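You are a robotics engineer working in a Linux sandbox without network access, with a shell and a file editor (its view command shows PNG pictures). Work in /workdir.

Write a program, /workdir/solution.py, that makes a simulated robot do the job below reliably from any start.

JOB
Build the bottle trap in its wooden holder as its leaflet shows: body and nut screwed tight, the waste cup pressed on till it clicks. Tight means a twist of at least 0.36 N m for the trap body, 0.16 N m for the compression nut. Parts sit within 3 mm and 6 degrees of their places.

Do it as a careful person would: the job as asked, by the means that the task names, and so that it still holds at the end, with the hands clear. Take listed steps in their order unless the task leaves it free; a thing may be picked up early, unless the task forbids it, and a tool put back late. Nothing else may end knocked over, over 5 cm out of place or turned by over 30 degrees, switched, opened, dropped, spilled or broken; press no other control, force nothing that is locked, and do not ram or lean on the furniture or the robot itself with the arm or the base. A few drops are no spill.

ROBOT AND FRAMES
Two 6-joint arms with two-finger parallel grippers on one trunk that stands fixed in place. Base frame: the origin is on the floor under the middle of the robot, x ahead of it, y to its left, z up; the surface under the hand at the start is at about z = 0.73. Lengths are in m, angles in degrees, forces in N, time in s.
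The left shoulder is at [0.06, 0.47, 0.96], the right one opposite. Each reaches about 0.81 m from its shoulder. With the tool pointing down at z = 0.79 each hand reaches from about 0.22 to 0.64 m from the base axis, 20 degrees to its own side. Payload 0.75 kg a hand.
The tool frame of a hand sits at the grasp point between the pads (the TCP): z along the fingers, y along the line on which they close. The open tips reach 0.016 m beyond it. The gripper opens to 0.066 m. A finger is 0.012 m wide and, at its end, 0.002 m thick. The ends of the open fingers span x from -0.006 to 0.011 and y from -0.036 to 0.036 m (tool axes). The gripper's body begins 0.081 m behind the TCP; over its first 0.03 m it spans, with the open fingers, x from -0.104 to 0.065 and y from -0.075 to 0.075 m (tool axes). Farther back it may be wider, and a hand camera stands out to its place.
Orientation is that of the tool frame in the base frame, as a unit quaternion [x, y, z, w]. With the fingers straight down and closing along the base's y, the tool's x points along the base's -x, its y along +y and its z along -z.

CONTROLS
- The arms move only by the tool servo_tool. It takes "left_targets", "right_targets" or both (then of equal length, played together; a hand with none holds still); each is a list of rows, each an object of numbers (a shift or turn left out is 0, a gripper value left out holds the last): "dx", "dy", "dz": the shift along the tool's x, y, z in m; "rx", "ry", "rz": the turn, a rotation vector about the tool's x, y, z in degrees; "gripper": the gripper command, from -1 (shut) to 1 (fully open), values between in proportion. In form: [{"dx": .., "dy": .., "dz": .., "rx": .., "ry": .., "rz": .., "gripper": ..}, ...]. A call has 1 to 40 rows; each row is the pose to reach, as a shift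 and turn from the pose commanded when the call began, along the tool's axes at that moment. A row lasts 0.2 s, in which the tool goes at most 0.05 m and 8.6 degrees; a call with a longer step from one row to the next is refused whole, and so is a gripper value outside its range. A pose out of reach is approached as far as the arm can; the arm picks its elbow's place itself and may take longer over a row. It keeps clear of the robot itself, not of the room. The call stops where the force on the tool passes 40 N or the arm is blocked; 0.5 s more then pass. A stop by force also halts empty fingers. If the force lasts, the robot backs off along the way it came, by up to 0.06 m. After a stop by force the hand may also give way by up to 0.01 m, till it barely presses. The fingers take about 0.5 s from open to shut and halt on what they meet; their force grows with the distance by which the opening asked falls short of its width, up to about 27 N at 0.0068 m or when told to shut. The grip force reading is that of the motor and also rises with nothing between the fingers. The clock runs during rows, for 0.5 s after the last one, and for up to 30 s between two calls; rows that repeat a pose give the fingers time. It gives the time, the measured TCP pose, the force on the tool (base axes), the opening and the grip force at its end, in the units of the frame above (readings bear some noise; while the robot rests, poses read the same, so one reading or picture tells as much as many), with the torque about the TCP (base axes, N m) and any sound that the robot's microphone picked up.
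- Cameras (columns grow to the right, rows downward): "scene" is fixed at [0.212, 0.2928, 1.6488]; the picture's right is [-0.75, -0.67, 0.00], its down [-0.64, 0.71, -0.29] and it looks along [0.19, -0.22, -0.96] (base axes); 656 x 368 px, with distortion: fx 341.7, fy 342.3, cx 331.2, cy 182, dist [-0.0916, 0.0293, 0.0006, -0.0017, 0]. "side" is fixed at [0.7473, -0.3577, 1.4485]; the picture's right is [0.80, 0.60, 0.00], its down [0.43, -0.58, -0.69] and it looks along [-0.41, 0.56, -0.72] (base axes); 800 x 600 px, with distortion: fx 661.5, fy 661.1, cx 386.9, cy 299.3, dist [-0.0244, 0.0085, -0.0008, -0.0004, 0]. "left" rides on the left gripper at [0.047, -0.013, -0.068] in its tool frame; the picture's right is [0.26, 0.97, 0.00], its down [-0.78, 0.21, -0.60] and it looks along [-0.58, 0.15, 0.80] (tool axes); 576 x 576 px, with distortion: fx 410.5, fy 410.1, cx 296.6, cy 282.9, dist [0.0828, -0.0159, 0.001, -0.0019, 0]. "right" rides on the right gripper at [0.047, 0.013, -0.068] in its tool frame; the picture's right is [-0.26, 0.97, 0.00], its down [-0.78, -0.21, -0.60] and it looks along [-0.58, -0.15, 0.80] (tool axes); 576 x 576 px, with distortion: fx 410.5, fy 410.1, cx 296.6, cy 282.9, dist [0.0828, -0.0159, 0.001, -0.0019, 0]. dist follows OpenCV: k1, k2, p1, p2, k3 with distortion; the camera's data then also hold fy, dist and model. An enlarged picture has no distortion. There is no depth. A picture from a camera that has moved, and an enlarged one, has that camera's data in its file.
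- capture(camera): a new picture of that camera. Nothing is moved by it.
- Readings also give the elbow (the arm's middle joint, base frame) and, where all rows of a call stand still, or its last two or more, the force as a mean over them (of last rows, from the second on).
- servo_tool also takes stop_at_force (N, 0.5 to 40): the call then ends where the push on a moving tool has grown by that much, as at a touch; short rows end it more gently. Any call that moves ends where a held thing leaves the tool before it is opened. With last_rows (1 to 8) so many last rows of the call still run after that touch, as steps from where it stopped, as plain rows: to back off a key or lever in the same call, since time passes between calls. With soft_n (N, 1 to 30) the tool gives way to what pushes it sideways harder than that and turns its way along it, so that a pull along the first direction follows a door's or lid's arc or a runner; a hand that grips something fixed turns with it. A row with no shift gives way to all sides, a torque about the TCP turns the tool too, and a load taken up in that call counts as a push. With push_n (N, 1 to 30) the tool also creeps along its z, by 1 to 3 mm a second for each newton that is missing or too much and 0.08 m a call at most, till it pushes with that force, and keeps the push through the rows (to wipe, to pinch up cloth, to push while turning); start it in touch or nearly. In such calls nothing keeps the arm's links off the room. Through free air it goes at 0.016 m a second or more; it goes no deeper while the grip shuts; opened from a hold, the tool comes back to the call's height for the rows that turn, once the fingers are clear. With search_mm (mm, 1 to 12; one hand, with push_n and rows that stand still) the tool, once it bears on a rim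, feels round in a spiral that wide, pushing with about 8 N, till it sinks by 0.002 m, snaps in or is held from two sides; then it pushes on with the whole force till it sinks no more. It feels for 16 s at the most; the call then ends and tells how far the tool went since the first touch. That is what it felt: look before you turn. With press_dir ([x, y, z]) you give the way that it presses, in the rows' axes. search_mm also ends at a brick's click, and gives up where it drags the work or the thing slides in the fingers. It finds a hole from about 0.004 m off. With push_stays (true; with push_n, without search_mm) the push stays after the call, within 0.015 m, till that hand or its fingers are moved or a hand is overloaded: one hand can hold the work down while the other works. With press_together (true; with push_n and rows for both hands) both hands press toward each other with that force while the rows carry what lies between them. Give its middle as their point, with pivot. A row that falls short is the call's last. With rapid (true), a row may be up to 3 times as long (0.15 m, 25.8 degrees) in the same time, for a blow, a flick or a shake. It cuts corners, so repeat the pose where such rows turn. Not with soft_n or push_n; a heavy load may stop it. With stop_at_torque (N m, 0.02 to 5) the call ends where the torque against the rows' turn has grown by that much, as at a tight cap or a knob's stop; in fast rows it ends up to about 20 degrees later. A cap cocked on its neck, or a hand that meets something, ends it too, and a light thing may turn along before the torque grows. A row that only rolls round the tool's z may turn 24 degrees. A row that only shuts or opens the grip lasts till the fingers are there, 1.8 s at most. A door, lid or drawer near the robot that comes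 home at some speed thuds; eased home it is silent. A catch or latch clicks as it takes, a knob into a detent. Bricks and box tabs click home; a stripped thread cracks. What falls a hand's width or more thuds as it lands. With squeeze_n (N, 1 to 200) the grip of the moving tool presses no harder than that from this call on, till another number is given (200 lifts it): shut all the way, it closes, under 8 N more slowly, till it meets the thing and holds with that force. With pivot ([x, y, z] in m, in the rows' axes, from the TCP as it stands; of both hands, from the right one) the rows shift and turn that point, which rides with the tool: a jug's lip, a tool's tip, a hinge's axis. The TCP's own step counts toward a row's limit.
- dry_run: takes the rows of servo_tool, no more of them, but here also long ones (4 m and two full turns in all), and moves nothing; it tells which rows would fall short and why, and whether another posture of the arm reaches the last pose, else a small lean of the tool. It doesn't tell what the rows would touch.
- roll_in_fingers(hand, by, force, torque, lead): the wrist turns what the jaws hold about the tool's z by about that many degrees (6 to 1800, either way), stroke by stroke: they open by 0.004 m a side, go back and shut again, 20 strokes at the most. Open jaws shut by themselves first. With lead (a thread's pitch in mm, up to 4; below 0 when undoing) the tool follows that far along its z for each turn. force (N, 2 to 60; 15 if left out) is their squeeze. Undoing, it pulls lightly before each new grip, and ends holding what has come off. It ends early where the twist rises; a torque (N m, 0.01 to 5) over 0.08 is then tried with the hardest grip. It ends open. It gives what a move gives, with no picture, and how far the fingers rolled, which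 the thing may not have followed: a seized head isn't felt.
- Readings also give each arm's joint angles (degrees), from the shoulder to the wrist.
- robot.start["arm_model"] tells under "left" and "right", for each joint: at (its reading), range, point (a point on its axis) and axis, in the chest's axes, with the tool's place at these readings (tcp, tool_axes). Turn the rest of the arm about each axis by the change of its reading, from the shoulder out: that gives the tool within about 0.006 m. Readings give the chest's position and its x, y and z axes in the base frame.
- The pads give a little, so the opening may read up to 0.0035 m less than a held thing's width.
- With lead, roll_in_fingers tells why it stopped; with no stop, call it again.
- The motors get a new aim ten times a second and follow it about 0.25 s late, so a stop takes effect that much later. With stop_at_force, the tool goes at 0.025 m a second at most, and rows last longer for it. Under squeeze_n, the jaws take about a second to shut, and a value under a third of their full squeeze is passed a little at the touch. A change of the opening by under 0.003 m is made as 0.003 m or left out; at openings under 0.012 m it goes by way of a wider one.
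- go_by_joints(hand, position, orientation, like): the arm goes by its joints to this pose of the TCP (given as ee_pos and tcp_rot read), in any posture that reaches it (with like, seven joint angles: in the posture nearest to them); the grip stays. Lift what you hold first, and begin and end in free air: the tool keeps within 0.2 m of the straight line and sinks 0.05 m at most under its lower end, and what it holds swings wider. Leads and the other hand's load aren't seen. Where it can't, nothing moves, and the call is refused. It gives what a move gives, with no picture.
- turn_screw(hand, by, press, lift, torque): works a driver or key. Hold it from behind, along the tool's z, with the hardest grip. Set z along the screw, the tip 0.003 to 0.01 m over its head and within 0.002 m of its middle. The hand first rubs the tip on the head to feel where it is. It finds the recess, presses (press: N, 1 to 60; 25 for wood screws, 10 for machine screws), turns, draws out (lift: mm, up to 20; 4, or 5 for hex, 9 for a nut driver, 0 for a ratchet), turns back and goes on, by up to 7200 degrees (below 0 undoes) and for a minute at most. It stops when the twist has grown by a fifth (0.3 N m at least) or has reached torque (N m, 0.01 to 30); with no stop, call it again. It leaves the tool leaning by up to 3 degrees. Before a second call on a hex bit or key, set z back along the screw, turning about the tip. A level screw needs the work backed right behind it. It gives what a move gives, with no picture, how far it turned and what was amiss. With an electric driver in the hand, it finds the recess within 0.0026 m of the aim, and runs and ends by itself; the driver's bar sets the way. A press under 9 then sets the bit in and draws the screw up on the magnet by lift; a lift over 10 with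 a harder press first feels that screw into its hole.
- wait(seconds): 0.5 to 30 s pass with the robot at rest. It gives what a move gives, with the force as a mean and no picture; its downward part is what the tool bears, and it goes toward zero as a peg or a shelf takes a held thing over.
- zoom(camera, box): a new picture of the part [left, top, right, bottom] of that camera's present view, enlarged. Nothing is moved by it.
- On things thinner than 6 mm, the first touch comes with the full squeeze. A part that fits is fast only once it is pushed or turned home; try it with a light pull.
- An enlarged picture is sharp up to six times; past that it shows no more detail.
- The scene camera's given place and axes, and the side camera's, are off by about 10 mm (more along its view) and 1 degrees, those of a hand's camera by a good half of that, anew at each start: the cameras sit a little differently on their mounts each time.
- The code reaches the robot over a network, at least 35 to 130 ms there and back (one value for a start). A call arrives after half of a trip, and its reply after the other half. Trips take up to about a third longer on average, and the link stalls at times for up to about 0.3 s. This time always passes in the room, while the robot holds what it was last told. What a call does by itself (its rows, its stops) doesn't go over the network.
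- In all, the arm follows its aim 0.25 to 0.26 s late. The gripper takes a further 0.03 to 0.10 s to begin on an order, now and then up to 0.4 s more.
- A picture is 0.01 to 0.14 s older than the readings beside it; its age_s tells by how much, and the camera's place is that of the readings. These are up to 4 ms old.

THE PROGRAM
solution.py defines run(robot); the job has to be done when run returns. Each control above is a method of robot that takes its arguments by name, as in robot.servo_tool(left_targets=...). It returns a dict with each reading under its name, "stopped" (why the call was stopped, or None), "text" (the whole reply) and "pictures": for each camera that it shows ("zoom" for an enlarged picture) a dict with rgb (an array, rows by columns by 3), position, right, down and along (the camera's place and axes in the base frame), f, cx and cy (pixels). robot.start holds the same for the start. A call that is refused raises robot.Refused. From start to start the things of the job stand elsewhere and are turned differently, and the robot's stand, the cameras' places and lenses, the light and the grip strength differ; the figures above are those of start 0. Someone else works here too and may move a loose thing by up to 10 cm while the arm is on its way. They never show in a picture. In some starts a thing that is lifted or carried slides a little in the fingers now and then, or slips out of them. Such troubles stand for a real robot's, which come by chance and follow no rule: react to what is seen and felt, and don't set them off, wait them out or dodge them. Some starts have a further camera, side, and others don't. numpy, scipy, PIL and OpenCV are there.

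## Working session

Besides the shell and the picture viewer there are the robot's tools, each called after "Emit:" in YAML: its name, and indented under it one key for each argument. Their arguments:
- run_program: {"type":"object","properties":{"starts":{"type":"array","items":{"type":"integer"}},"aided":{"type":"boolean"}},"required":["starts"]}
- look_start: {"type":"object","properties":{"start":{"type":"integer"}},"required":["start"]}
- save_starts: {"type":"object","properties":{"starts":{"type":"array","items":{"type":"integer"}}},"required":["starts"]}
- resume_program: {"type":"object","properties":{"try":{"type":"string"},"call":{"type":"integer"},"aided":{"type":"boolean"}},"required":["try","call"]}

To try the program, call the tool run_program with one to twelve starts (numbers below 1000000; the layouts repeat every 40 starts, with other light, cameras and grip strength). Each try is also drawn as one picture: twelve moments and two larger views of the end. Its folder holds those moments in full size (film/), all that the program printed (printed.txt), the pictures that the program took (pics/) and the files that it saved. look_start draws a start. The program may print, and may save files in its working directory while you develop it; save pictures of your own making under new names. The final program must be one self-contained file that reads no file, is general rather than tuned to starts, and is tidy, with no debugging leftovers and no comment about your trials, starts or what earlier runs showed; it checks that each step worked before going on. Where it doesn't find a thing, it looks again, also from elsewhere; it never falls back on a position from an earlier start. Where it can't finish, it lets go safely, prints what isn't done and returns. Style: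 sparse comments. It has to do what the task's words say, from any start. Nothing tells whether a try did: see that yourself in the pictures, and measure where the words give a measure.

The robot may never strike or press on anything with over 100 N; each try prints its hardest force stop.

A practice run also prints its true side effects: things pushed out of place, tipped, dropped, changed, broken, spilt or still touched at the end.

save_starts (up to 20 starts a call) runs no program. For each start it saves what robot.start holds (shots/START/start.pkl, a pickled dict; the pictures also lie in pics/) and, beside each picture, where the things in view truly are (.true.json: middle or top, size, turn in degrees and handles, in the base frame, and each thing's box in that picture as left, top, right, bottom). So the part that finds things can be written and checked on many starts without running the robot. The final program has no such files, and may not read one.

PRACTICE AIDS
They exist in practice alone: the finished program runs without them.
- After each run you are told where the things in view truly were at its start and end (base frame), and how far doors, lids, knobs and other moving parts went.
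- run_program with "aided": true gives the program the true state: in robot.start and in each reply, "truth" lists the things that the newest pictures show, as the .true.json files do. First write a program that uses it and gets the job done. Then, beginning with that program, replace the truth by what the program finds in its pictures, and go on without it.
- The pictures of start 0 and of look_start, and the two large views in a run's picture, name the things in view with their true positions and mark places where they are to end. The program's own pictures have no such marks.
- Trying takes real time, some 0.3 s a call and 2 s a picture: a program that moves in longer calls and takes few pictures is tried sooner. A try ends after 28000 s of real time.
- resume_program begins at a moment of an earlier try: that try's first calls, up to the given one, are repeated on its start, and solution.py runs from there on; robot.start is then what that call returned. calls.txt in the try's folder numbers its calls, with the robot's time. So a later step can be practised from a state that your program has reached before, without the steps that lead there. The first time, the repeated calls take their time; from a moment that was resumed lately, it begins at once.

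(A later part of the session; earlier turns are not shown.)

```bash
cd /workdir; ls; wc -l src/*; cat src/p0_geo.py src/p1_vision.py
```

```text
C.sh
D.sh
L.sh
R.sh
__pycache__
build.py
dev
e.py
m.py
pics
rect.py
runs
shots
solution.py
src
src_049
src_065
start0
summ.py
t.py
t10.py
t11.py
t12.py
t13.py
t14.py
t15.py
t16.py
t17.py
t18.py
t19.py
t2.py
t20.py
t21.py
t22.py
t23.py
t24.py
t25.py
t26.py
t27.py
t28.py
t29.py
t2b.py
t3.py
t30.py
t31.py
t32.py
t33.py
t34.py
t35.py
t36.py
t37.py
t38.py
t39.py
t4.py
t40.py
t41.py
t42.py
t43.py
t44.py
t5.py
t6.py
t7.py
t8.py
t9.py
util.py
v
      0 src/__pycache__
     95 src/p0_geo.py
    362 src/p1_vision.py
    190 src/p2_arm.py
    130 src/p3_hand.py
    275 src/p4_survey.py
    295 src/p5_plan.py
    459 src/p6_job.py
   1806 total
from collections import namedtuple
from contextlib import contextmanager, suppress
from copy import copy
from functools import cached_property
from itertools import islice, product

import cv2
import numpy as np
from numpy.linalg import inv, norm
from scipy.optimize import least_squares
from scipy.spatial import ConvexHull
from scipy.spatial.transform import Rotation

MM = 1e-3
DEG = np.pi / 180
UP = np.array([0.0, 0.0, 1.0])
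TABLE = 0.73


class Trouble(Exception):
    """A step did not work out."""


# ---------------------------------------------------------------- geometry

def pose(R=np.eye(3), p=(0, 0, 0)):
    T = np.eye(4)
    T[:3, :3], T[:3, 3] = R, p
    return T


def shift(x=0.0, y=0.0, z=0.0):
    return pose(p=(x, y, z))


def spin(axis, angle):
    """Turns about a coordinate axis, for any array of angles."""
    c, s = np.cos(angle), np.sin(angle)
    i, j = (axis + 1) % 3, (axis + 2) % 3
    T = np.zeros(np.shape(angle) + (4, 4))
    T[..., axis, axis] = T[..., 3, 3] = 1
    T[..., i, i] = T[..., j, j] = c
    T[..., j, i], T[..., i, j] = s, -s
    return T


def rot(v):
    return Rotation.from_rotvec(v).as_matrix()


def rotvec(R):
    return Rotation.from_matrix(R).as_rotvec()


def twist(d):
    return pose(rot(d[3:]), d[:3])


def untwist(T):
    return np.concatenate([T[..., :3, 3], rotvec(T[..., :3, :3])], -1)


def apply(T, P):
    return np.asarray(P) @ np.swapaxes(T[..., :3, :3], -1, -2) + (T[..., None, :3, 3] if T.ndim > 2 else T[:3, 3])


def unit(v):
    return v / (norm(v, axis=-1, keepdims=True) + 1e-12)


def wrap(angle, period=2 * np.pi):
    return (angle + period / 2) % period - period / 2


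def heading(v):
    return np.arctan2(v[..., 1], v[..., 0])


def lean_of(T):
    return np.arccos(np.clip(T[..., 2, 2], -1, 1))


def align(a, b):
    """The shortest turn that takes direction a to direction b."""
    c = np.cross(a, b)
    return rot(unit(c) * np.arctan2(norm(c), a @ b))


def between(A, B, t):
    return pose(rot(t * rotvec(B[:3, :3] @ A[:3, :3].T)) @ A[:3, :3], A[:3, 3] + t * (B[:3, 3] - A[:3, 3]))


def pointing(azimuth, lean, roll):
    """Tool axes: fingers leaning from straight down toward an azimuth, then rolled."""
    return spin(2, azimuth) @ spin(1, np.pi - lean) @ spin(2, roll)
from p0_geo import *


# ------------------------------------------------------------------ shapes
# Sizes are given in mm. A shape is a list of solids; each yields edge points and blocks rays.

def along(segments, step):
    points, tangents = [np.zeros((0, 3))], [np.zeros((0, 3))]
    for p, q in segments:
        count = max(1, int(norm(q - p) / step))
        points.append(p + (np.arange(count)[:, None] + 0.5) / count * (q - p))
        tangents.append(np.tile(unit(q - p), (count, 1)))
    return np.vstack(points), np.vstack(tangents)


class Lathe:
    """A turned solid: its (r, z) outline and the rings of it that show as edges."""

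    CELL = 0.2 * MM

    def __init__(self, outline, rings):
        self.outline, self.rings = np.array(outline) * MM, np.array(rings) * MM
        self.radius, self.top = self.outline.max(0)
        self.bottom = self.outline[:, 1].min()
        cells = (self.outline - [0, self.bottom - MM]) / self.CELL
        section = np.zeros((int(cells[:, 1].max()) + 6, int(cells[:, 0].max()) + 6), np.uint8)
        cv2.fillPoly(section, [np.round(cells * 16).astype(np.int32)], 1, shift=4)
        self.section = cv2.erode(section, np.ones((5, 5), np.uint8)).astype(bool)
        self.hull = ConvexHull(np.vstack([self.outline, self.outline * [-1, 1]])).equations

    def edges(self, eye, step):
        sides = []
        for (r0, z0), (r1, z1) in zip(self.outline[:-1], self.outline[1:]):
            if z1 - z0 > 2.5 * MM and r0 > 0:
                cosine = (r0 + (r1 - r0) / (z1 - z0) * (eye[2] - z0)) / (norm(eye[:2]) + 1e-9)
                if abs(cosine) < 1:
                    for a in heading(eye) + np.array([-1, 1]) * np.arccos(cosine):
                        out = np.array([np.cos(a), np.sin(a), 0])
                        sides.append((r0 * out + z0 * UP, r1 * out + z1 * UP))
        points, tangents = ([part] for part in along(sides, step))
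        for r, z in self.rings:
            a = np.linspace(0, 2 * np.pi, max(12, int(2 * np.pi * r / step)), endpoint=False)
            points.append(np.c_[r * np.cos(a), r * np.sin(a), 0 * a + z])
            tangents.append(np.c_[-np.sin(a), np.cos(a), 0 * a])
        return np.vstack(points), np.vstack(tangents)

    def blocks(self, P, eye):
        ray, size = unit(eye - P), np.hypot(self.radius, (self.top - self.bottom) / 2)
        to_middle = (self.top + self.bottom) / 2 * UP - P
        closest = (to_middle * ray).sum(1)
        near = norm(to_middle - closest[:, None] * ray, axis=1) < size
        t = np.maximum(closest[near] - size, 0)[:, None] + np.arange(0, 2 * size, 0.8 * MM)
        X = P[near, None] + ray[near, None] * t[..., None]
        row = np.clip(((X[..., 2] - self.bottom + MM) / self.CELL + 0.5).astype(int), 0, len(self.section) - 1)
        column = (np.hypot(X[..., 0], X[..., 1]) / self.CELL + 0.5).astype(int)
        near[near] = self.section[row, np.minimum(column, self.section.shape[1] - 1)].any(1)
        return near

    def gap(self, P):
        return (np.c_[np.hypot(P[:, 0], P[:, 1]), P[:, 2]] @ self.hull[:, :2].T + self.hull[:, 2]).max(1)

    def corners(self):
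        a = np.arange(16) * np.pi / 8
        return np.vstack([np.c_[r * np.cos(a), r * np.sin(a), 0 * a + z] for r, z in self.outline])


class Block:
    """The convex solid round some points (or none), with straight edges."""

    def __init__(self, points, segments=()):
        self.points, self.segments = np.reshape(points, (-1, 3)) * MM, np.array(segments) * MM
        self.faces = np.unique(ConvexHull(self.points).equations.round(7) if len(points) else [[0, 0, 0, 1.0]], axis=0)

    def edges(self, eye, step):
        return along(self.segments, step)

    def blocks(self, P, eye):
        a, b = (X @ self.faces[:, :3].T + self.faces[:, 3] + 0.3 * MM for X in (P, eye))
        t = a / (a - b + 1e-12)
        return ~((a > 0) & (b > 0)).any(1) & (np.where(a > 0, t, 0).max(1) < np.where(b > 0, t, 1).min(1))

    def gap(self, P):
        return (P @ self.faces[:, :3].T + self.faces[:, 3]).max(1)

    def corners(self):
        return self.points


class Moved:
    """A solid in another place."""

    def __init__(self, solid, frame):
        self.solid, self.frame, self.back = solid, frame, inv(frame)

    def edges(self, eye, step):
        P, D = self.solid.edges(apply(self.back, eye), step)
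        return apply(self.frame, P), D @ self.frame[:3, :3].T

    def blocks(self, P, eye):
        return self.solid.blocks(apply(self.back, P), apply(self.back, eye))

    def gap(self, P):
        return self.solid.gap(apply(self.back, P))

    def corners(self):
        return apply(self.frame, self.solid.corners())


def prism(polygon, bottom, top, shown='t', solid=True):
    """shown: edges at the (t)op, at the (b)ottom and (v)ertical ones."""
    low, high = (np.c_[polygon, np.full(len(polygon), z)] for z in (bottom, top))
    edges = {'t': zip(high, np.roll(high, 1, 0)), 'b': zip(low, np.roll(low, 1, 0)), 'v': zip(low, high)}
    return Block(np.vstack([low, high]) if solid else [], [edge for kind in shown for edge in edges[kind]])


def hexagon(radius):
    a = np.arange(6) * np.pi / 3
    return radius * np.c_[np.cos(a), np.sin(a)]


def oblong(x, y):
    return [(x, -y), (x, y), (-x, y), (-x, -y)]


def ring(inner, outer, height):
    outline = [(inner, 0.8), (inner + 0.8, 0), (outer - 0.5, 0), (outer, 0.5), (outer, height - 0.5),
               (outer - 0.5, height), (inner + 0.8, height), (inner, height - 0.8)]
    return [Lathe(outline, [outline[k] for k in (0, 3, 4, 7)])]


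def disc(radius, bottom, top):
    return Lathe([(0, bottom), (radius, bottom), (radius, top), (0, top)], [(radius, top)])


def finger_outline(width):
    segments = []
    for side in (-1, 1):
        y = width / MM / 2 - 0.2
        segments += [((-1.5, side * (y + 0.1), 15.1), (-13.3, side * (y + 3.36), -17.3)),
                     ((-0.5, side * y, 16), (7.8, side * y, 16)),
                     ((8.7, side * (y + 2.3), 15.1), (13.1, side * (y + 12.2), -7.3))]
    return [Block([], segments)]


def finger_solids(width):
    """The fingers with some margin, for what they hide."""
    y = width / MM / 2
    return [Block([(x, side * (y + out), z) for z, xs, outs in ((18, (-2.5, 10), (-1.2, 3)), (-42, (-24, 22), (4, 32)))
                   for x in xs for out in outs]) for side in (-1, 1)]


OUTLET = shift(z=40 * MM) @ spin(1, np.pi / 2)
SHAPES = {
    'holder': [prism(oblong(54.95, 54.95), 0, 8), prism(hexagon(23.74), 10, 24, solid=False),
               Lathe([(0, 8), (41.8, 8), (41.8, 24), (0, 24)], [(41.8, 8), (41.8, 24)])]
    + [Moved(disc(3.6, 8, 8.5), shift(x * MM, y * MM)) for x, y in oblong(45, 45)],
    'bowl': [Lathe([(0, 20.7), (27.15, 20.7), (27.15, 39.9), (29.1, 39.9), (29.1, 43.9), (24.5, 43.9), (24.5, 59),
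                    (23.4, 60), (21, 60), (21, 22), (0, 22)],
                   [(27.15, 20.7), (29.1, 39.9), (29.1, 43.9), (24.5, 43.9), (24.5, 59), (23.4, 60), (21, 60), (21, 22)]),
             prism(hexagon(23.2), 0, 20.7, 'bv')],
    'bowl seal': ring(25.2, 29.5, 4),
    'body': [Lathe([(26.1, 0), (29, 0), (29.6, 1), (29.6, 14), (29.3, 14), (29.3, 60), (26.2, 64.9), (20.9, 64.9),
                    (20.9, 79), (20, 80), (17.8, 80), (16.8, 79), (16.8, 60), (26.1, 60)],
                   [(26.1, 0), (29.1, 0.1), (29.6, 14), (29.3, 60), (26.2, 64.9), (20.8, 64.9), (20, 80), (17.8, 80),
                    (16.8, 79)]),
             Moved(Lathe([(15, 27), (17.55, 27), (17.55, 51.1), (17, 52.1), (15, 52.1)], [(17, 52.1), (15, 52.1)]),
                   OUTLET)],
    'tube': [Lathe([(12.9, 0), (16, 0), (16, 65.4), (19.9, 65.4), (19.9, 67.8), (16, 67.8), (16, 104), (15.2, 105),
                    (12.9, 105)],
                   [(15.9, 0.3), (16.1, 65.3), (19.8, 65.3), (19.9, 67.6), (16, 68), (16, 104), (15.2, 105), (12.9, 105)])],
    'tube seal': ring(16.4, 20.5, 6),
    'nut': [Lathe([(22.4, 0), (26.6, 0), (26.6, 23.3), (26.1, 24), (17.3, 24), (16.7, 23.4), (16.7, 20.7), (22.4, 20.7)],
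                  [(22.4, 0), (26.6, 0), (26.6, 20.2), (26.2, 23.7), (17.3, 24), (16.7, 23.4), (16.7, 20.7)])],
    'cup': [Lathe([(16, 0), (19.5, 0), (19.5, 15), (27.9, 21), (27.9, 36), (30, 37), (30, 39), (25.9, 39), (24.9, 38),
                   (24.9, 23), (12, 19), (16, 17)],
                  [(16, 0), (19.5, 0), (19.5, 15), (27.9, 21), (30, 39), (25.9, 39), (24.9, 38), (24.9, 23)])],
    'strainer': [Lathe([(0, 0), (23.5, 2.5), (23.5, 8.65), (2.9, 8.65), (2.9, 19.1), (6.85, 19.1), (6.85, 27.8),
                        (5.5, 28.8), (0, 28.8)], [(23.5, 2.5), (23.5, 8.65), (6.85, 19.1), (5.5, 28.8)])],
    'seal rest': [prism(oblong(35, 70), 0, 6), prism(oblong(12, 70), 6, 14)],
    'tube stand': [prism(oblong(30, 30), 0, 10), disc(11.5, 10, 34)],
    'soap tank': [Lathe([(0, 0), (23.5, 0), (23.5, 36), (20, 40), (13.3, 40), (13.3, 46), (9.5, 46), (9.5, 41),
                         (0, 41)], [(23.5, 36), (13.3, 46), (9.5, 46)])],
    'drip dish': [Lathe([(0, 0), (37, 0), (37, 16), (31, 16), (31, 4), (0, 4)], [(37, 16), (31, 16), (31, 4)])],
    'bristle head': [disc(28, 0, 28), disc(11.5, 28, 39)],
    'tank cap': [disc(13.5, 0, 18)],
    'leaflet': [Block([(x, y, z) for x, z in ((0, 0), (193, 0), (96.5, 265)) for y in (-212, 212)])],
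}
CORNERS = {name: np.vstack([solid.corners() for solid in shape]) for name, shape in SHAPES.items()}
MIDDLE = {name: (P.min(0) + P.max(0)) / 2 for name, P in CORNERS.items()}
RADIUS = {name: norm(P - MIDDLE[name], axis=1).max() for name, P in CORNERS.items()}


# ------------------------------------------------------------------ vision

class View:
    """An undistorted picture, its camera's pose, and the things (shape, pose) that may hide others in it."""

    def __init__(self, picture, camera=None, screens=()):
        given = Rotation.from_matrix(np.c_[picture['right'], picture['down'], picture['along']]).as_matrix()
        self.given = pose(given, picture['position'])
        self.camera = self.given if camera is None else camera
        self.screens = list(screens)
        self.f, self.centre, rgb = float(picture['f']), np.array([picture['cx'], picture['cy']]), picture['rgb']
        self.size = np.array(rgb.shape[1::-1])
        self.valid = picture.get('valid', np.ones(rgb.shape[:2], np.uint8))
        if 'dist' in picture:
            lens, plain = (np.array([[self.f, 0, self.centre[0]], [0, fy, self.centre[1]], [0, 0, 1]])
                           for fy in (picture['fy'], self.f))
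            maps = cv2.initUndistortRectifyMap(lens, np.array(picture['dist'], float), None, plain,
                                               rgb.shape[1::-1], cv2.CV_32FC1)
            rgb = cv2.remap(rgb, *maps, cv2.INTER_CUBIC, borderMode=cv2.BORDER_REPLICATE)
            self.valid = cv2.remap(self.valid, *maps, cv2.INTER_NEAREST)
        self.valid = cv2.erode(self.valid, np.ones((7, 7), np.uint8), borderValue=0)
        self.rgb = rgb
        r, g, b = np.moveaxis(np.log(cv2.GaussianBlur(rgb.astype(np.float32), (0, 0), 0.8) + 25), 2, 0)
        self.tones = np.dstack([(r + g + b) / 3, r - b, g - (r + b) / 2])

    @property
    def eye(self):
        return self.camera[:3, 3]

    def shrunk(self, f):
        """The same view with a focal length of f pixels at the most."""
        size = np.round(self.size * min(1, f / self.f)).astype(int)
        scale, (right, down, along) = size[0] / self.size[0], self.camera[:3, :3].T
        rgb, valid = (cv2.resize(image, tuple(size.tolist()), interpolation=cv2.INTER_AREA) for image in (self.rgb, self.valid))
        cx, cy = (self.centre + 0.5) * scale - 0.5
        view = View(dict(rgb=rgb, valid=valid, position=self.eye, right=right, down=down, along=along, f=self.f * scale,
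                         cx=cx, cy=cy), screens=self.screens)
        view.backdrop = self.backdrop
        return view

    @cached_property
    def ridges(self):
        """For each of twelve directions, a blurred map of the edges that run that way."""
        tones = cv2.GaussianBlur(self.tones, (0, 0), 0.9)
        gx, gy = cv2.Sobel(tones, -1, 1, 0) / 8, cv2.Sobel(tones, -1, 0, 1) / 8
        xx, xy, yy = (gx * gx).sum(2), (gx * gy).sum(2), (gy * gy).sum(2)
        maps = []
        for c, s in np.float32([np.cos(np.arange(12) * np.pi / 12), np.sin(np.arange(12) * np.pi / 12)]).T:
            across = xx * s * s - 2 * xy * s * c + yy * c * c
            edge = self.valid * across / (across + 12 * (xx + yy - across) + 0.015 ** 2)
            maps.append(cv2.GaussianBlur(cv2.dilate(edge, np.ones((3, 3))), (0, 0), 1.5))
        return np.array(maps)

    @cached_property
    def backdrop(self):
        return np.median(self.tones[::4, ::4][self.valid[::4, ::4] > 0], 0)

    def directions(self, P, D):
        return np.round(heading(self.pixels(P + 1e-4 * D) - self.pixels(P)) / np.pi * 12).astype(int) % 12

    def pixels(self, P):
        X = apply(inv(self.camera), P)
        return X[..., :2] / np.maximum(X[..., 2:], 1e-3) * self.f + self.centre

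    def rays(self, pixels):
        uv = (np.asarray(pixels) - self.centre) / self.f
        return unit(np.concatenate([uv, np.ones_like(uv[..., :1])], -1)) @ self.camera[:3, :3].T

    def shows(self, P):
        u = np.clip(self.pixels(P), 0, self.size - 1).astype(int)
        return self.valid[u[..., 1], u[..., 0]] > 0

    def open_to(self, P, things):
        seen = np.ones(len(P), bool)
        for shape, place in things:
            back = inv(place)
            for solid in shape:
                seen[seen] = ~solid.blocks(apply(back, P[seen]), apply(back, self.eye))
        return seen

    def outline(self, shape, T, spacing=5):
        """Points and tangents of the edges of a thing that this view shows, and their share of those facing it."""
        eye = apply(inv(T), self.eye)
        step = max(spacing * norm(eye) / self.f, 0.8 * MM)
        P, D = (np.vstack(column) for column in zip(*(solid.edges(eye, step) for solid in shape)))
        P, D = apply(T, P), D @ T[:3, :3].T
        facing = self.open_to(P, [(shape, T)])
        seen = facing & self.shows(P)
        seen[seen] = self.open_to(P[seen], self.screens)
        return P[seen], D[seen], seen.sum() / max(facing.sum(), 1)

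    def scan(self, P, D, reach):
        """Looks across each edge point: the pixel shift per metre, the offsets of edges found, and their strengths."""
        u = self.pixels(P)
        tangent = unit(self.pixels(P + 1e-4 * D) - u)
        normal = np.c_[-tangent[:, 1], tangent[:, 0]]
        steps = np.arange(-reach - 1, reach + 1.01, 0.5)
        profile = 0
        for aside in (-2, 0, 2):
            at = (u[:, None] + normal[:, None] * steps[:, None] + aside * tangent[:, None]).astype(np.float32)
            profile += cv2.remap(self.tones, at[..., 0], at[..., 1], cv2.INTER_CUBIC, borderMode=cv2.BORDER_REPLICATE)
        slope = norm(profile[:, 2:] - profile[:, :-2], axis=2) / 3
        a, b, c = slope[:, :-2], slope[:, 1:-1], slope[:, 2:]
        peak = (b > a) & (b >= c)
        offsets = steps[2:-2] + np.where(peak, 0.25 * (a - c) / np.minimum(a - 2 * b + c, -1e-9), 0)
        X = apply(inv(self.camera), P)
        gain = np.c_[normal, -(normal * X[:, :2]).sum(1) / X[:, 2]] * self.f / X[:, 2:] @ self.camera[:3, :3].T
        return gain, offsets, peak * b ** 2 / (b ** 2 + 0.02 ** 2)


Fit = namedtuple('Fit', 'pose score count share information')


def fit(views, shape, T, spread, reaches=(12, 5, 3), prior=None):
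    """Moves a shape onto the edges in the views. spread: how unsure its pose is, as a twist in its own axes."""
    prior, stiffness = T if prior is None else prior, np.diag(np.array(spread, float) ** -2)
    for reach in reaches:
        rows = []
        for view in views:
            P, D, share = view.outline(shape, T)
            if len(P):
                gain, offsets, strength = view.scan(P, D, reach)
                gain = gain @ T[:3, :3]
                rows.append((np.c_[gain, np.cross(apply(inv(T), P), gain)], offsets, strength))
        if not rows:
            return Fit(T, 0.0, 0, 0.0, np.zeros((6, 6)))
        J, offsets, strength = (np.vstack(column) for column in zip(*rows))
        so_far, d = untwist(inv(prior) @ T), np.zeros(6)
        for blur in np.geomspace(reach / 2, max(0.6, reach / 6), 8):
            gaps = offsets - (J @ d)[:, None]
            votes = strength * np.exp(-0.5 * (gaps / blur) ** 2)
            total = votes.sum(1)
            weighted = J.T * (0.3 * total / (total + 0.2) / blur ** 2)
            pull = weighted @ ((votes * gaps).sum(1) / (total + 1e-12))
            d += np.linalg.solve(weighted @ J + stiffness, pull - stiffness @ (so_far + d))
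        T = T @ twist(d)
    leeway = np.maximum(1, 0.15 * MM * norm(J[:, :3], axis=1))[:, None]
    hits = (strength * np.exp(-0.5 * ((offsets - (J @ d)[:, None]) / leeway) ** 2)).max(1)
    return Fit(T, hits.mean(), len(hits), share, weighted @ J)


def peaks(votes, count, apart):
    votes = votes.copy()
    for _ in range(count):
        y, x = np.unravel_index(votes.argmax(), votes.shape)
        cv2.circle(votes, (int(x), int(y)), apart, 0, -1)
        yield x, y


def slide(view, shape, T, span):
    """How well a shape's outline matches the picture at each shift of up to span, and the outline's middle."""
    P, D, _ = view.outline(shape, T, 6)
    radius = int(span * view.f / norm(T[:3, 3] - view.eye)) + 2
    votes = np.zeros((2 * radius + 1, 2 * radius + 1), np.float32)
    if len(P) < 8:
        return votes, T[:3, 3]
    ridges = np.pad(view.ridges, [(0, 0), (radius, radius), (radius, radius)])
    for k, (x, y) in zip(view.directions(P, D), np.round(view.pixels(P)).astype(int)):
        votes += ridges[k, y:y + 2 * radius + 1, x:x + 2 * radius + 1]
    return votes / len(P), P.mean(0)


def search(view, shape, T, spread, span, count=3):
    """Fits a shape that may be up to span away from T, sideways in the view."""
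    votes, middle = slide(view, shape, T, span)
    sight, starts = middle - view.eye, [T]
    for peak in peaks(votes, count * bool(votes.any()), 8):
        ray = view.rays(view.pixels(middle) + peak - len(votes) // 2)
        starts.append(shift(*ray * norm(sight) - sight) @ T)
    return max((fit([view], shape, S, spread) for S in starts), key=lambda found: found.score)wc: src/__pycache__: Is a directory
```

```bash
cd /workdir; cat src/p4_survey.py
```

```text
from p3_hand import *


# ------------------------------------------------------------------ survey

CORNER, EXTENT = np.array([0.86, 0.5]), np.array([0.7, 1.0])
PARTS = ('bowl', 'bowl seal', 'body', 'tube', 'tube seal', 'nut', 'cup', 'strainer')
SEALS = ('bowl seal', 'tube seal')
SUPPORTS = ('holder', 'seal rest', 'tube stand')
LOOSE = [name for name in SHAPES if name not in ('holder', 'leaflet')]


def resting(name, lean=0, roll=0):
    """The pose of a thing that touches the table with its axis leaning, its middle over the origin."""
    T = spin(1, lean * DEG) @ spin(2, roll * DEG) @ shift(*-MIDDLE[name])
    return shift(z=-apply(T, CORNERS[name])[:, 2].min()) @ T


def around_axis(T, period, step):
    return [spin(2, angle * DEG) @ T for angle in np.arange(-period / 2, period / 2, step)] or [T]


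# The usual ways in which a thing rests on the table, each with the turn after which it looks the same.
RESTS = {name: [(resting(name), 0)] for name in SHAPES}
RESTS.update({name: [(resting(name), period)] for name, period in zip(SUPPORTS, (180, 180, 90))})
RESTS['body'] = [(resting('body', lean, roll), 360) for lean, roll in ((0, 0), (90, 77), (90, -77))]
RESTS['tube'].append((resting('tube', 86.5), 360))


def attitudes(name):
    """For each lean of its axis, the poses in which a part that has fallen may lie."""
    for lean in (0, 20, 45) if name in SEALS else (0, 20, 45, 68, 86, 110, 131, 155, 180):
        count = 24 if name == 'body' else round(24 * np.sin(lean * DEG))
        for roll in (77, -77) if name == 'body' and lean % 180 else (0,):
            yield around_axis(resting(name, lean, roll), 360 * bool(count), 360 / max(count, 1))


# A circle (radius, height) on each thing, and how much lighter and how much redder than the table it is there.
WHITE, GREY, BLACK = ((0.3, 2), (-0.55, -0.12)), ((-0.35, 0.45), (-0.55, -0.12)), ((-2, -0.1), (-0.55, -0.15))
BLUE, WOOD = ((-1.5, 1), (-2, -0.45)), ((0, 0.6), (-0.05, 0.4))
SKINS = {'bowl': (22.5, 60, WHITE), 'bowl seal': (27.3, 4, BLACK), 'body': (20, 45, WHITE), 'tube': (14.3, 104, GREY),
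         'tube seal': (18.4, 6, BLUE), 'nut': (21, 24, WHITE), 'cup': (28, 39, GREY), 'strainer': (3, 28.8, GREY),
         'tank cap': (8, 18, BLACK), 'drip dish': (34, 16, BLUE), 'bristle head': (20, 28, WOOD),
         'tube stand': (24, 10, WOOD)}


def from_above(views, cell):
    """Joins views from one point into one that looks straight down."""
    def lens(view):
        return np.array([[view.f, 0, view.centre[0]], [0, view.f, view.centre[1]], [0, 0, 1]]) @ view.camera[:3, :3].T

    eye, (rows, columns) = views[0].eye, (EXTENT / cell).astype(int)
    cy, cx = (CORNER - eye[:2]) / cell
    plan = dict(position=eye, right=[0, -1, 0], down=[-1, 0, 0], along=[0, 0, -1], f=(eye[2] - TABLE) / cell,
                cx=cx, cy=cy)
    flat, canvas = View(dict(plan, rgb=np.zeros((1, 1, 3), np.uint8))), np.zeros((rows, columns, 4), np.uint8)
    for view in views:
        rgb = cv2.GaussianBlur(view.rgb, (0, 0), max(0.1, 0.4 * (view.f / flat.f - 1)))
        tile = cv2.warpPerspective(np.dstack([rgb, view.valid]), lens(flat) @ inv(lens(view)), (columns, rows))
        canvas = np.where(tile[..., 3:] > 0, tile, canvas)
    return View(dict(plan, rgb=canvas[..., :3].copy(), valid=canvas[..., 3].copy()), screens=views[0].screens)


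def ballot(view, shape, T, cell):
    """For each place of a thing on the table, the share of its level edges that a view from above shows."""
    eye = apply(inv(T), UP)
    P, D = (np.vstack(column) for column in zip(*(solid.edges(eye, 6 * MM) for solid in shape)))
    keep = np.abs(D @ T[2, :3]) < 0.5
    for solid in shape:
        keep &= ~solid.blocks(P, eye)
    P, D = apply(shift(*CORNER, TABLE) @ T, P[keep]), D[keep] @ T[:3, :3].T * [1, 1, 0]
    size, votes = tuple((EXTENT[::-1] / cell).astype(int)), 0
    for k, (x, y), z in zip(view.directions(P, D), view.pixels(P), P[:, 2]):
        scale = cell * view.f / (view.eye[2] - z)
        votes += cv2.warpAffine(view.ridges[k], np.array([[scale, 0, x], [0, scale, y]]), size,
                                flags=cv2.WARP_INVERSE_MAP | cv2.INTER_NEAREST)
    return votes / len(P)


def loose_spread(T, rise=4 * MM):
    """How unsure the pose of a resting thing is, in its own axes."""
    upward = np.abs(T[2, :3]) > 0.7
    return np.r_[np.where(upward, rise, 6 * MM), np.where(upward, 0.15, 0.004 if upward[2] else 0.08)]


def tone_of(view, name, T):
    """How much lighter and how much redder than the table a thing is where its colour should show."""
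    (radius, z, _), a = SKINS[name], np.arange(24) * np.pi / 12
    P = apply(T, np.c_[radius * np.cos(a), radius * np.sin(a), 0 * a + z] * MM)
    seen = view.shows(P) & view.open_to(P, view.screens)
    x, y = np.clip(view.pixels(P[seen] if seen.any() else P), 0, view.size - 1).round().astype(int).T
    return (np.median(view.tones[y, x], 0) - view.backdrop)[:2]


def coloured(view, name, T):
    return all(low < value < high for value, (low, high) in zip(tone_of(view, name, T), SKINS[name][2]))


def merit(view, name, found):
    """How well a match agrees with a view from above, in its edges and in its colour."""
    score = found.score * min(1, found.share / 0.7)
    return score * (1 if name not in SKINS or coloured(view, name, found.pose) else 0.65)


def turned(view, name, T, most):
    """Turns a pose about its axis till the bowl's hexagon or the body's outlet matches, if the view shows that well."""
    def worth(found):
        return found.score * min(1, found.count / 30)

    if len(SHAPES[name]) == 1:
        return T
    view, spread = copy(view), [0.2 * MM] * 3 + [1e-3, 1e-3, 0.1]
    view.screens = view.screens + [(SHAPES[name][:1], T)]
    angles = np.arange(-30, 30, 6) if name == 'bowl' else np.arange(-most, most + 1, 6)
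    found = max((fit([view], SHAPES[name][1:], T @ turn, spread, (7, 4, 3)) for turn in spin(2, angles * DEG)), key=worth)
    return T @ spin(2, heading((inv(T) @ found.pose)[:3, 0])) if worth(found) > 0.45 else T


def identify(view, name, starts, spread, span, turn):
    """The best match of a part in a close view, up to a span and a turn (degrees) from some guesses, and its worth."""
    def worth(found, view):
        return found.score * min(1, found.share / 0.25) * (name not in SEALS or coloured(view, name, found.pose))

    shape, rough = SHAPES[name], view.shrunk(norm(apply(starts[0], MIDDLE[name]) - view.eye) / (0.4 * MM))
    if len(starts) > 40:
        starts = sorted(starts, key=lambda T: -slide(rough, shape, T, span)[0].max())[:30]
    matches = sorted((search(rough, shape, T, spread, span, count=2) for T in starts), key=lambda found: -worth(found, rough))
    matches = [fit([view], shape, fit([rough], shape, found.pose, spread, (6, 3)).pose, spread, (6, 4, 3))
               for found in matches[:4]]
    found = max(matches, key=lambda found: worth(found, view))
    found = fit([view], shape, turned(view, name, found.pose, turn), spread, (4, 3))
    return found.pose, worth(found, view)


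def candidates(coarse, fine, name, families=None, rise=6 * MM, cell=2.5 * MM):
    """Matches of a thing anywhere on the table, in some families of poses or else in its usual ones."""
    for poses in families or [around_axis(rest, period, 10) for rest, period in RESTS[name]]:
        votes = np.array([ballot(coarse, SHAPES[name], T, cell) for T in poses])
        for x, y in peaks(votes.max(0), 4 if len(poses) > 1 else 10, 6):
            low = np.maximum([y - 4, x - 4], 0)
            near = votes[:, low[0]:y + 5, low[1]:x + 5]
            for k in np.argsort(-near.max((1, 2)))[:1 + len(poses) // 12]:
                cells = low + np.unravel_index(near[k].argmax(), near[k].shape)
                T = shift(*CORNER - cell * cells, TABLE) @ poses[k]
                yield fit([fine], SHAPES[name], T, loose_spread(T, rise), (8, 4, 3))


def find_leaflet(view):
    """The foot of the leaflet is a long straight step from dark wood to pale card."""
    cell, tones = (view.eye[2] - TABLE) / view.f, view.tones[..., 0] - view.tones[..., 1]
    pale = np.clip((tones - view.backdrop[0] + view.backdrop[1]) / 0.5, 0, 1) * view.valid
    before = cv2.dilate(np.maximum(pale, 1.0 - view.valid), np.ones((12, 1)), anchor=(0, 0))
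    foot, half = np.roll(pale, 1, 0) - np.roll(before, -1, 0), int(0.21 / cell)
    best = 0.3, None
    for yaw in np.arange(-15, 15.1, 0.5) * DEG:
        line, across = np.zeros((101, 2 * half + 1), np.float32), np.arange(-half, half + 1)
        line[np.round(50 - across * np.tan(yaw)).astype(int), half + across] = 1 / len(across)
        _, strength, _, (x, y) = cv2.minMaxLoc(cv2.filter2D(foot, -1, line, borderType=cv2.BORDER_CONSTANT))
        if strength > best[0]:
            best = strength, shift(*CORNER - cell * np.array([y, x]), TABLE) @ spin(2, yaw)
    return best[1]


class World:
    """Where the things are. Its frame is the scene camera's, set right by the holder; the arms are fitted to it."""

    def __init__(self, robot):
        self.robot, self.things, self.fixed = robot, {}, ['holder']
        self.lens = robot.start['pictures']['scene']
        self.camera = View(self.lens).given

    def stacked(self, name):
        """Whether a part is on the holder or on what has been built there."""
        return (name in PARTS and name in self.things
                and norm((apply(self.things[name], MIDDLE[name]) - self.things['holder'][:3, 3])[:2]) < 35 * MM)

    def screens(self):
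        return [(SHAPES[name], self.things[name]) for name in PARTS if self.stacked(name)]

    def usual(self, name):
        """Whether a thing is known to rest on the table in one of its usual ways."""
        return (name in self.things and not self.stacked(name)
                and any(abs(lean_of(self.things[name]) - lean_of(rest)) < 12 * DEG for rest, _ in RESTS[name]))

    def overview(self, width):
        """Enlarged pictures from the scene camera that together cover the table to either side of the holder."""
        view = View(self.lens, self.camera)
        middle = self.things.get('holder', np.eye(4))[1, 3]
        x, y = np.mgrid[0.2:0.76:0.02, -width:width + 0.01:0.02]
        u = np.clip(view.pixels(np.c_[x.ravel(), y.ravel() + middle, 0 * x.ravel() + TABLE]), 0, view.size)
        box = view.size / np.clip((view.eye[2] - TABLE) / view.f / (0.6 * MM), 1, 6)
        columns, rows = (np.linspace(low, high - size, int((high - low) / size / 0.97) + 1)
                         for low, high, size in zip(u.min(0), u.max(0), box))
        return [self.robot.zoom(camera='scene', box=np.r_[a, b, [a, b] + box].tolist())['pictures']['zoom']
                for a in columns for b in rows if ((u > [a, b]) & (u < [a, b] + box)).all(1).sum() > 3]

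    def scene(self, pictures):
        return [View(picture, self.camera, self.screens()) for picture in pictures]

    def first_survey(self):
        pictures = self.overview(0.46)
        fine, coarse = (from_above(self.scene(pictures), cell) for cell in (0.6 * MM, 1.3 * MM))
        found = max(candidates(coarse, fine, 'holder', rise=30 * MM), key=lambda found: merit(fine, 'holder', found))
        found = fit([fine], SHAPES['holder'], found.pose, [0.03] * 3 + [0.012, 0.012, 0.05], (6, 4, 3))
        if merit(fine, 'holder', found) < 0.55:
            raise Trouble('the holder is not to be seen')
        place = found.pose[:3, 3] + self.camera[:3, 2] * (TABLE - found.pose[2, 3]) / self.camera[2, 2]
        self.things = {'holder': shift(*place) @ spin(2, heading(found.pose[:3, 0]))}
        self.camera = self.things['holder'] @ inv(found.pose) @ self.camera
        self.take_in(self.scene(pictures), LOOSE)

    def survey(self):
        return self.take_in(self.scene(self.overview(0.36)), [name for name in LOOSE if name not in PARTS or self.usual(name)])

    def cover(self, mask, view, name, T):
        cv2.fillConvexPoly(mask, cv2.convexHull(view.pixels(apply(T, CORNERS[name])).astype(np.int32)), 1)

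    def take_in(self, views, names):
        """Places those of some loose things that the views show in a usual pose, and returns their names."""
        fine, coarse = from_above(views, 0.6 * MM), from_above(views, 1.3 * MM)
        if 'leaflet' not in self.things and find_leaflet(coarse) is not None:
            self.things['leaflet'] = find_leaflet(coarse)
        matches, seen, taken = [], {}, np.zeros_like(fine.valid)
        for name in names:
            T = self.things.get(name)
            found = [] if T is None else [fit([fine], SHAPES[name], T, loose_spread(T), (8, 4, 3))]
            if not found or merit(fine, name, found[0]) < 0.66:
                found += candidates(coarse, fine, name)
            matches += [(merit(fine, name, match), name, match.pose) for match in found]
        for name in self.things.keys() - {'leaflet', *SUPPORTS, *names}:
            if not self.stacked(name):
                self.cover(taken, fine, name, self.things[name])
        for score, name, T in sorted(matches, key=lambda match: -match[0] - 0.3 * (match[1] in PARTS)):
            middle = apply(T, MIDDLE[name])
            x, y = np.clip(fine.pixels(middle), 0, fine.size - 1).astype(int)
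            barred = any(self.gap(middle[None], other) < 0 for other in ('leaflet', 'holder') if other in self.things)
            if score > 0.54 and name not in seen and not barred and (name in SUPPORTS or not taken[y, x]):
                seen[name] = T
                if name not in SUPPORTS:
                    self.cover(taken, fine, name, T)
        for name in sorted(seen, key=lambda name: name not in SUPPORTS):
            self.things[name] = self.grounded(name, seen[name], fine.eye)
        return set(seen)

    def leads(self, views, name, least):
        """Places, the likeliest first, where the views show what may be a part that lies anyhow."""
        fine, coarse = from_above(views, 0.6 * MM), from_above(views, 1.3 * MM)
        for view in fine, coarse:
            taken = np.zeros_like(view.valid)
            for other in self.things.keys() - set(SUPPORTS):
                self.cover(taken, view, other, self.things[other])
            view.valid[cv2.dilate(taken, np.ones((3, 3))) > 0] = 0
        matches = [(merit(fine, name, found), found.pose) for found in candidates(coarse, fine, name, attitudes(name))]
        places = []
        for score, T in sorted(matches, key=lambda match: -match[0]):
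            middle = apply(T, MIDDLE[name])
            if score > least and all(norm(middle - place) > 40 * MM for place in places):
                places.append(middle)
                yield self.grounded(name, T, fine.eye)

    def grounded(self, name, T, eye):
        """Moves a pose along the sight line until the thing rests on the table or on what lies under it."""
        sight = eye - apply(T, MIDDLE[name])
        T = shift(*sight / sight[2] * (TABLE - apply(T, CORNERS[name])[:, 2].min())) @ T
        under = [] if name in SUPPORTS else [other for other in SUPPORTS if other in self.things]
        for _ in range(50):
            foot = apply(shift(z=0.3 * MM) @ T, CORNERS[name] * [0.8, 0.8, 1])
            if all(self.gap(foot, other).min() > 0 for other in under):
                break
            T = shift(*sight / sight[2] * 0.5 * MM) @ T
        return T

    def gap(self, P, name):
        P = apply(inv(self.things[name]), P)
        return np.min([solid.gap(P) for solid in SHAPES[name][:3]], 0)
```

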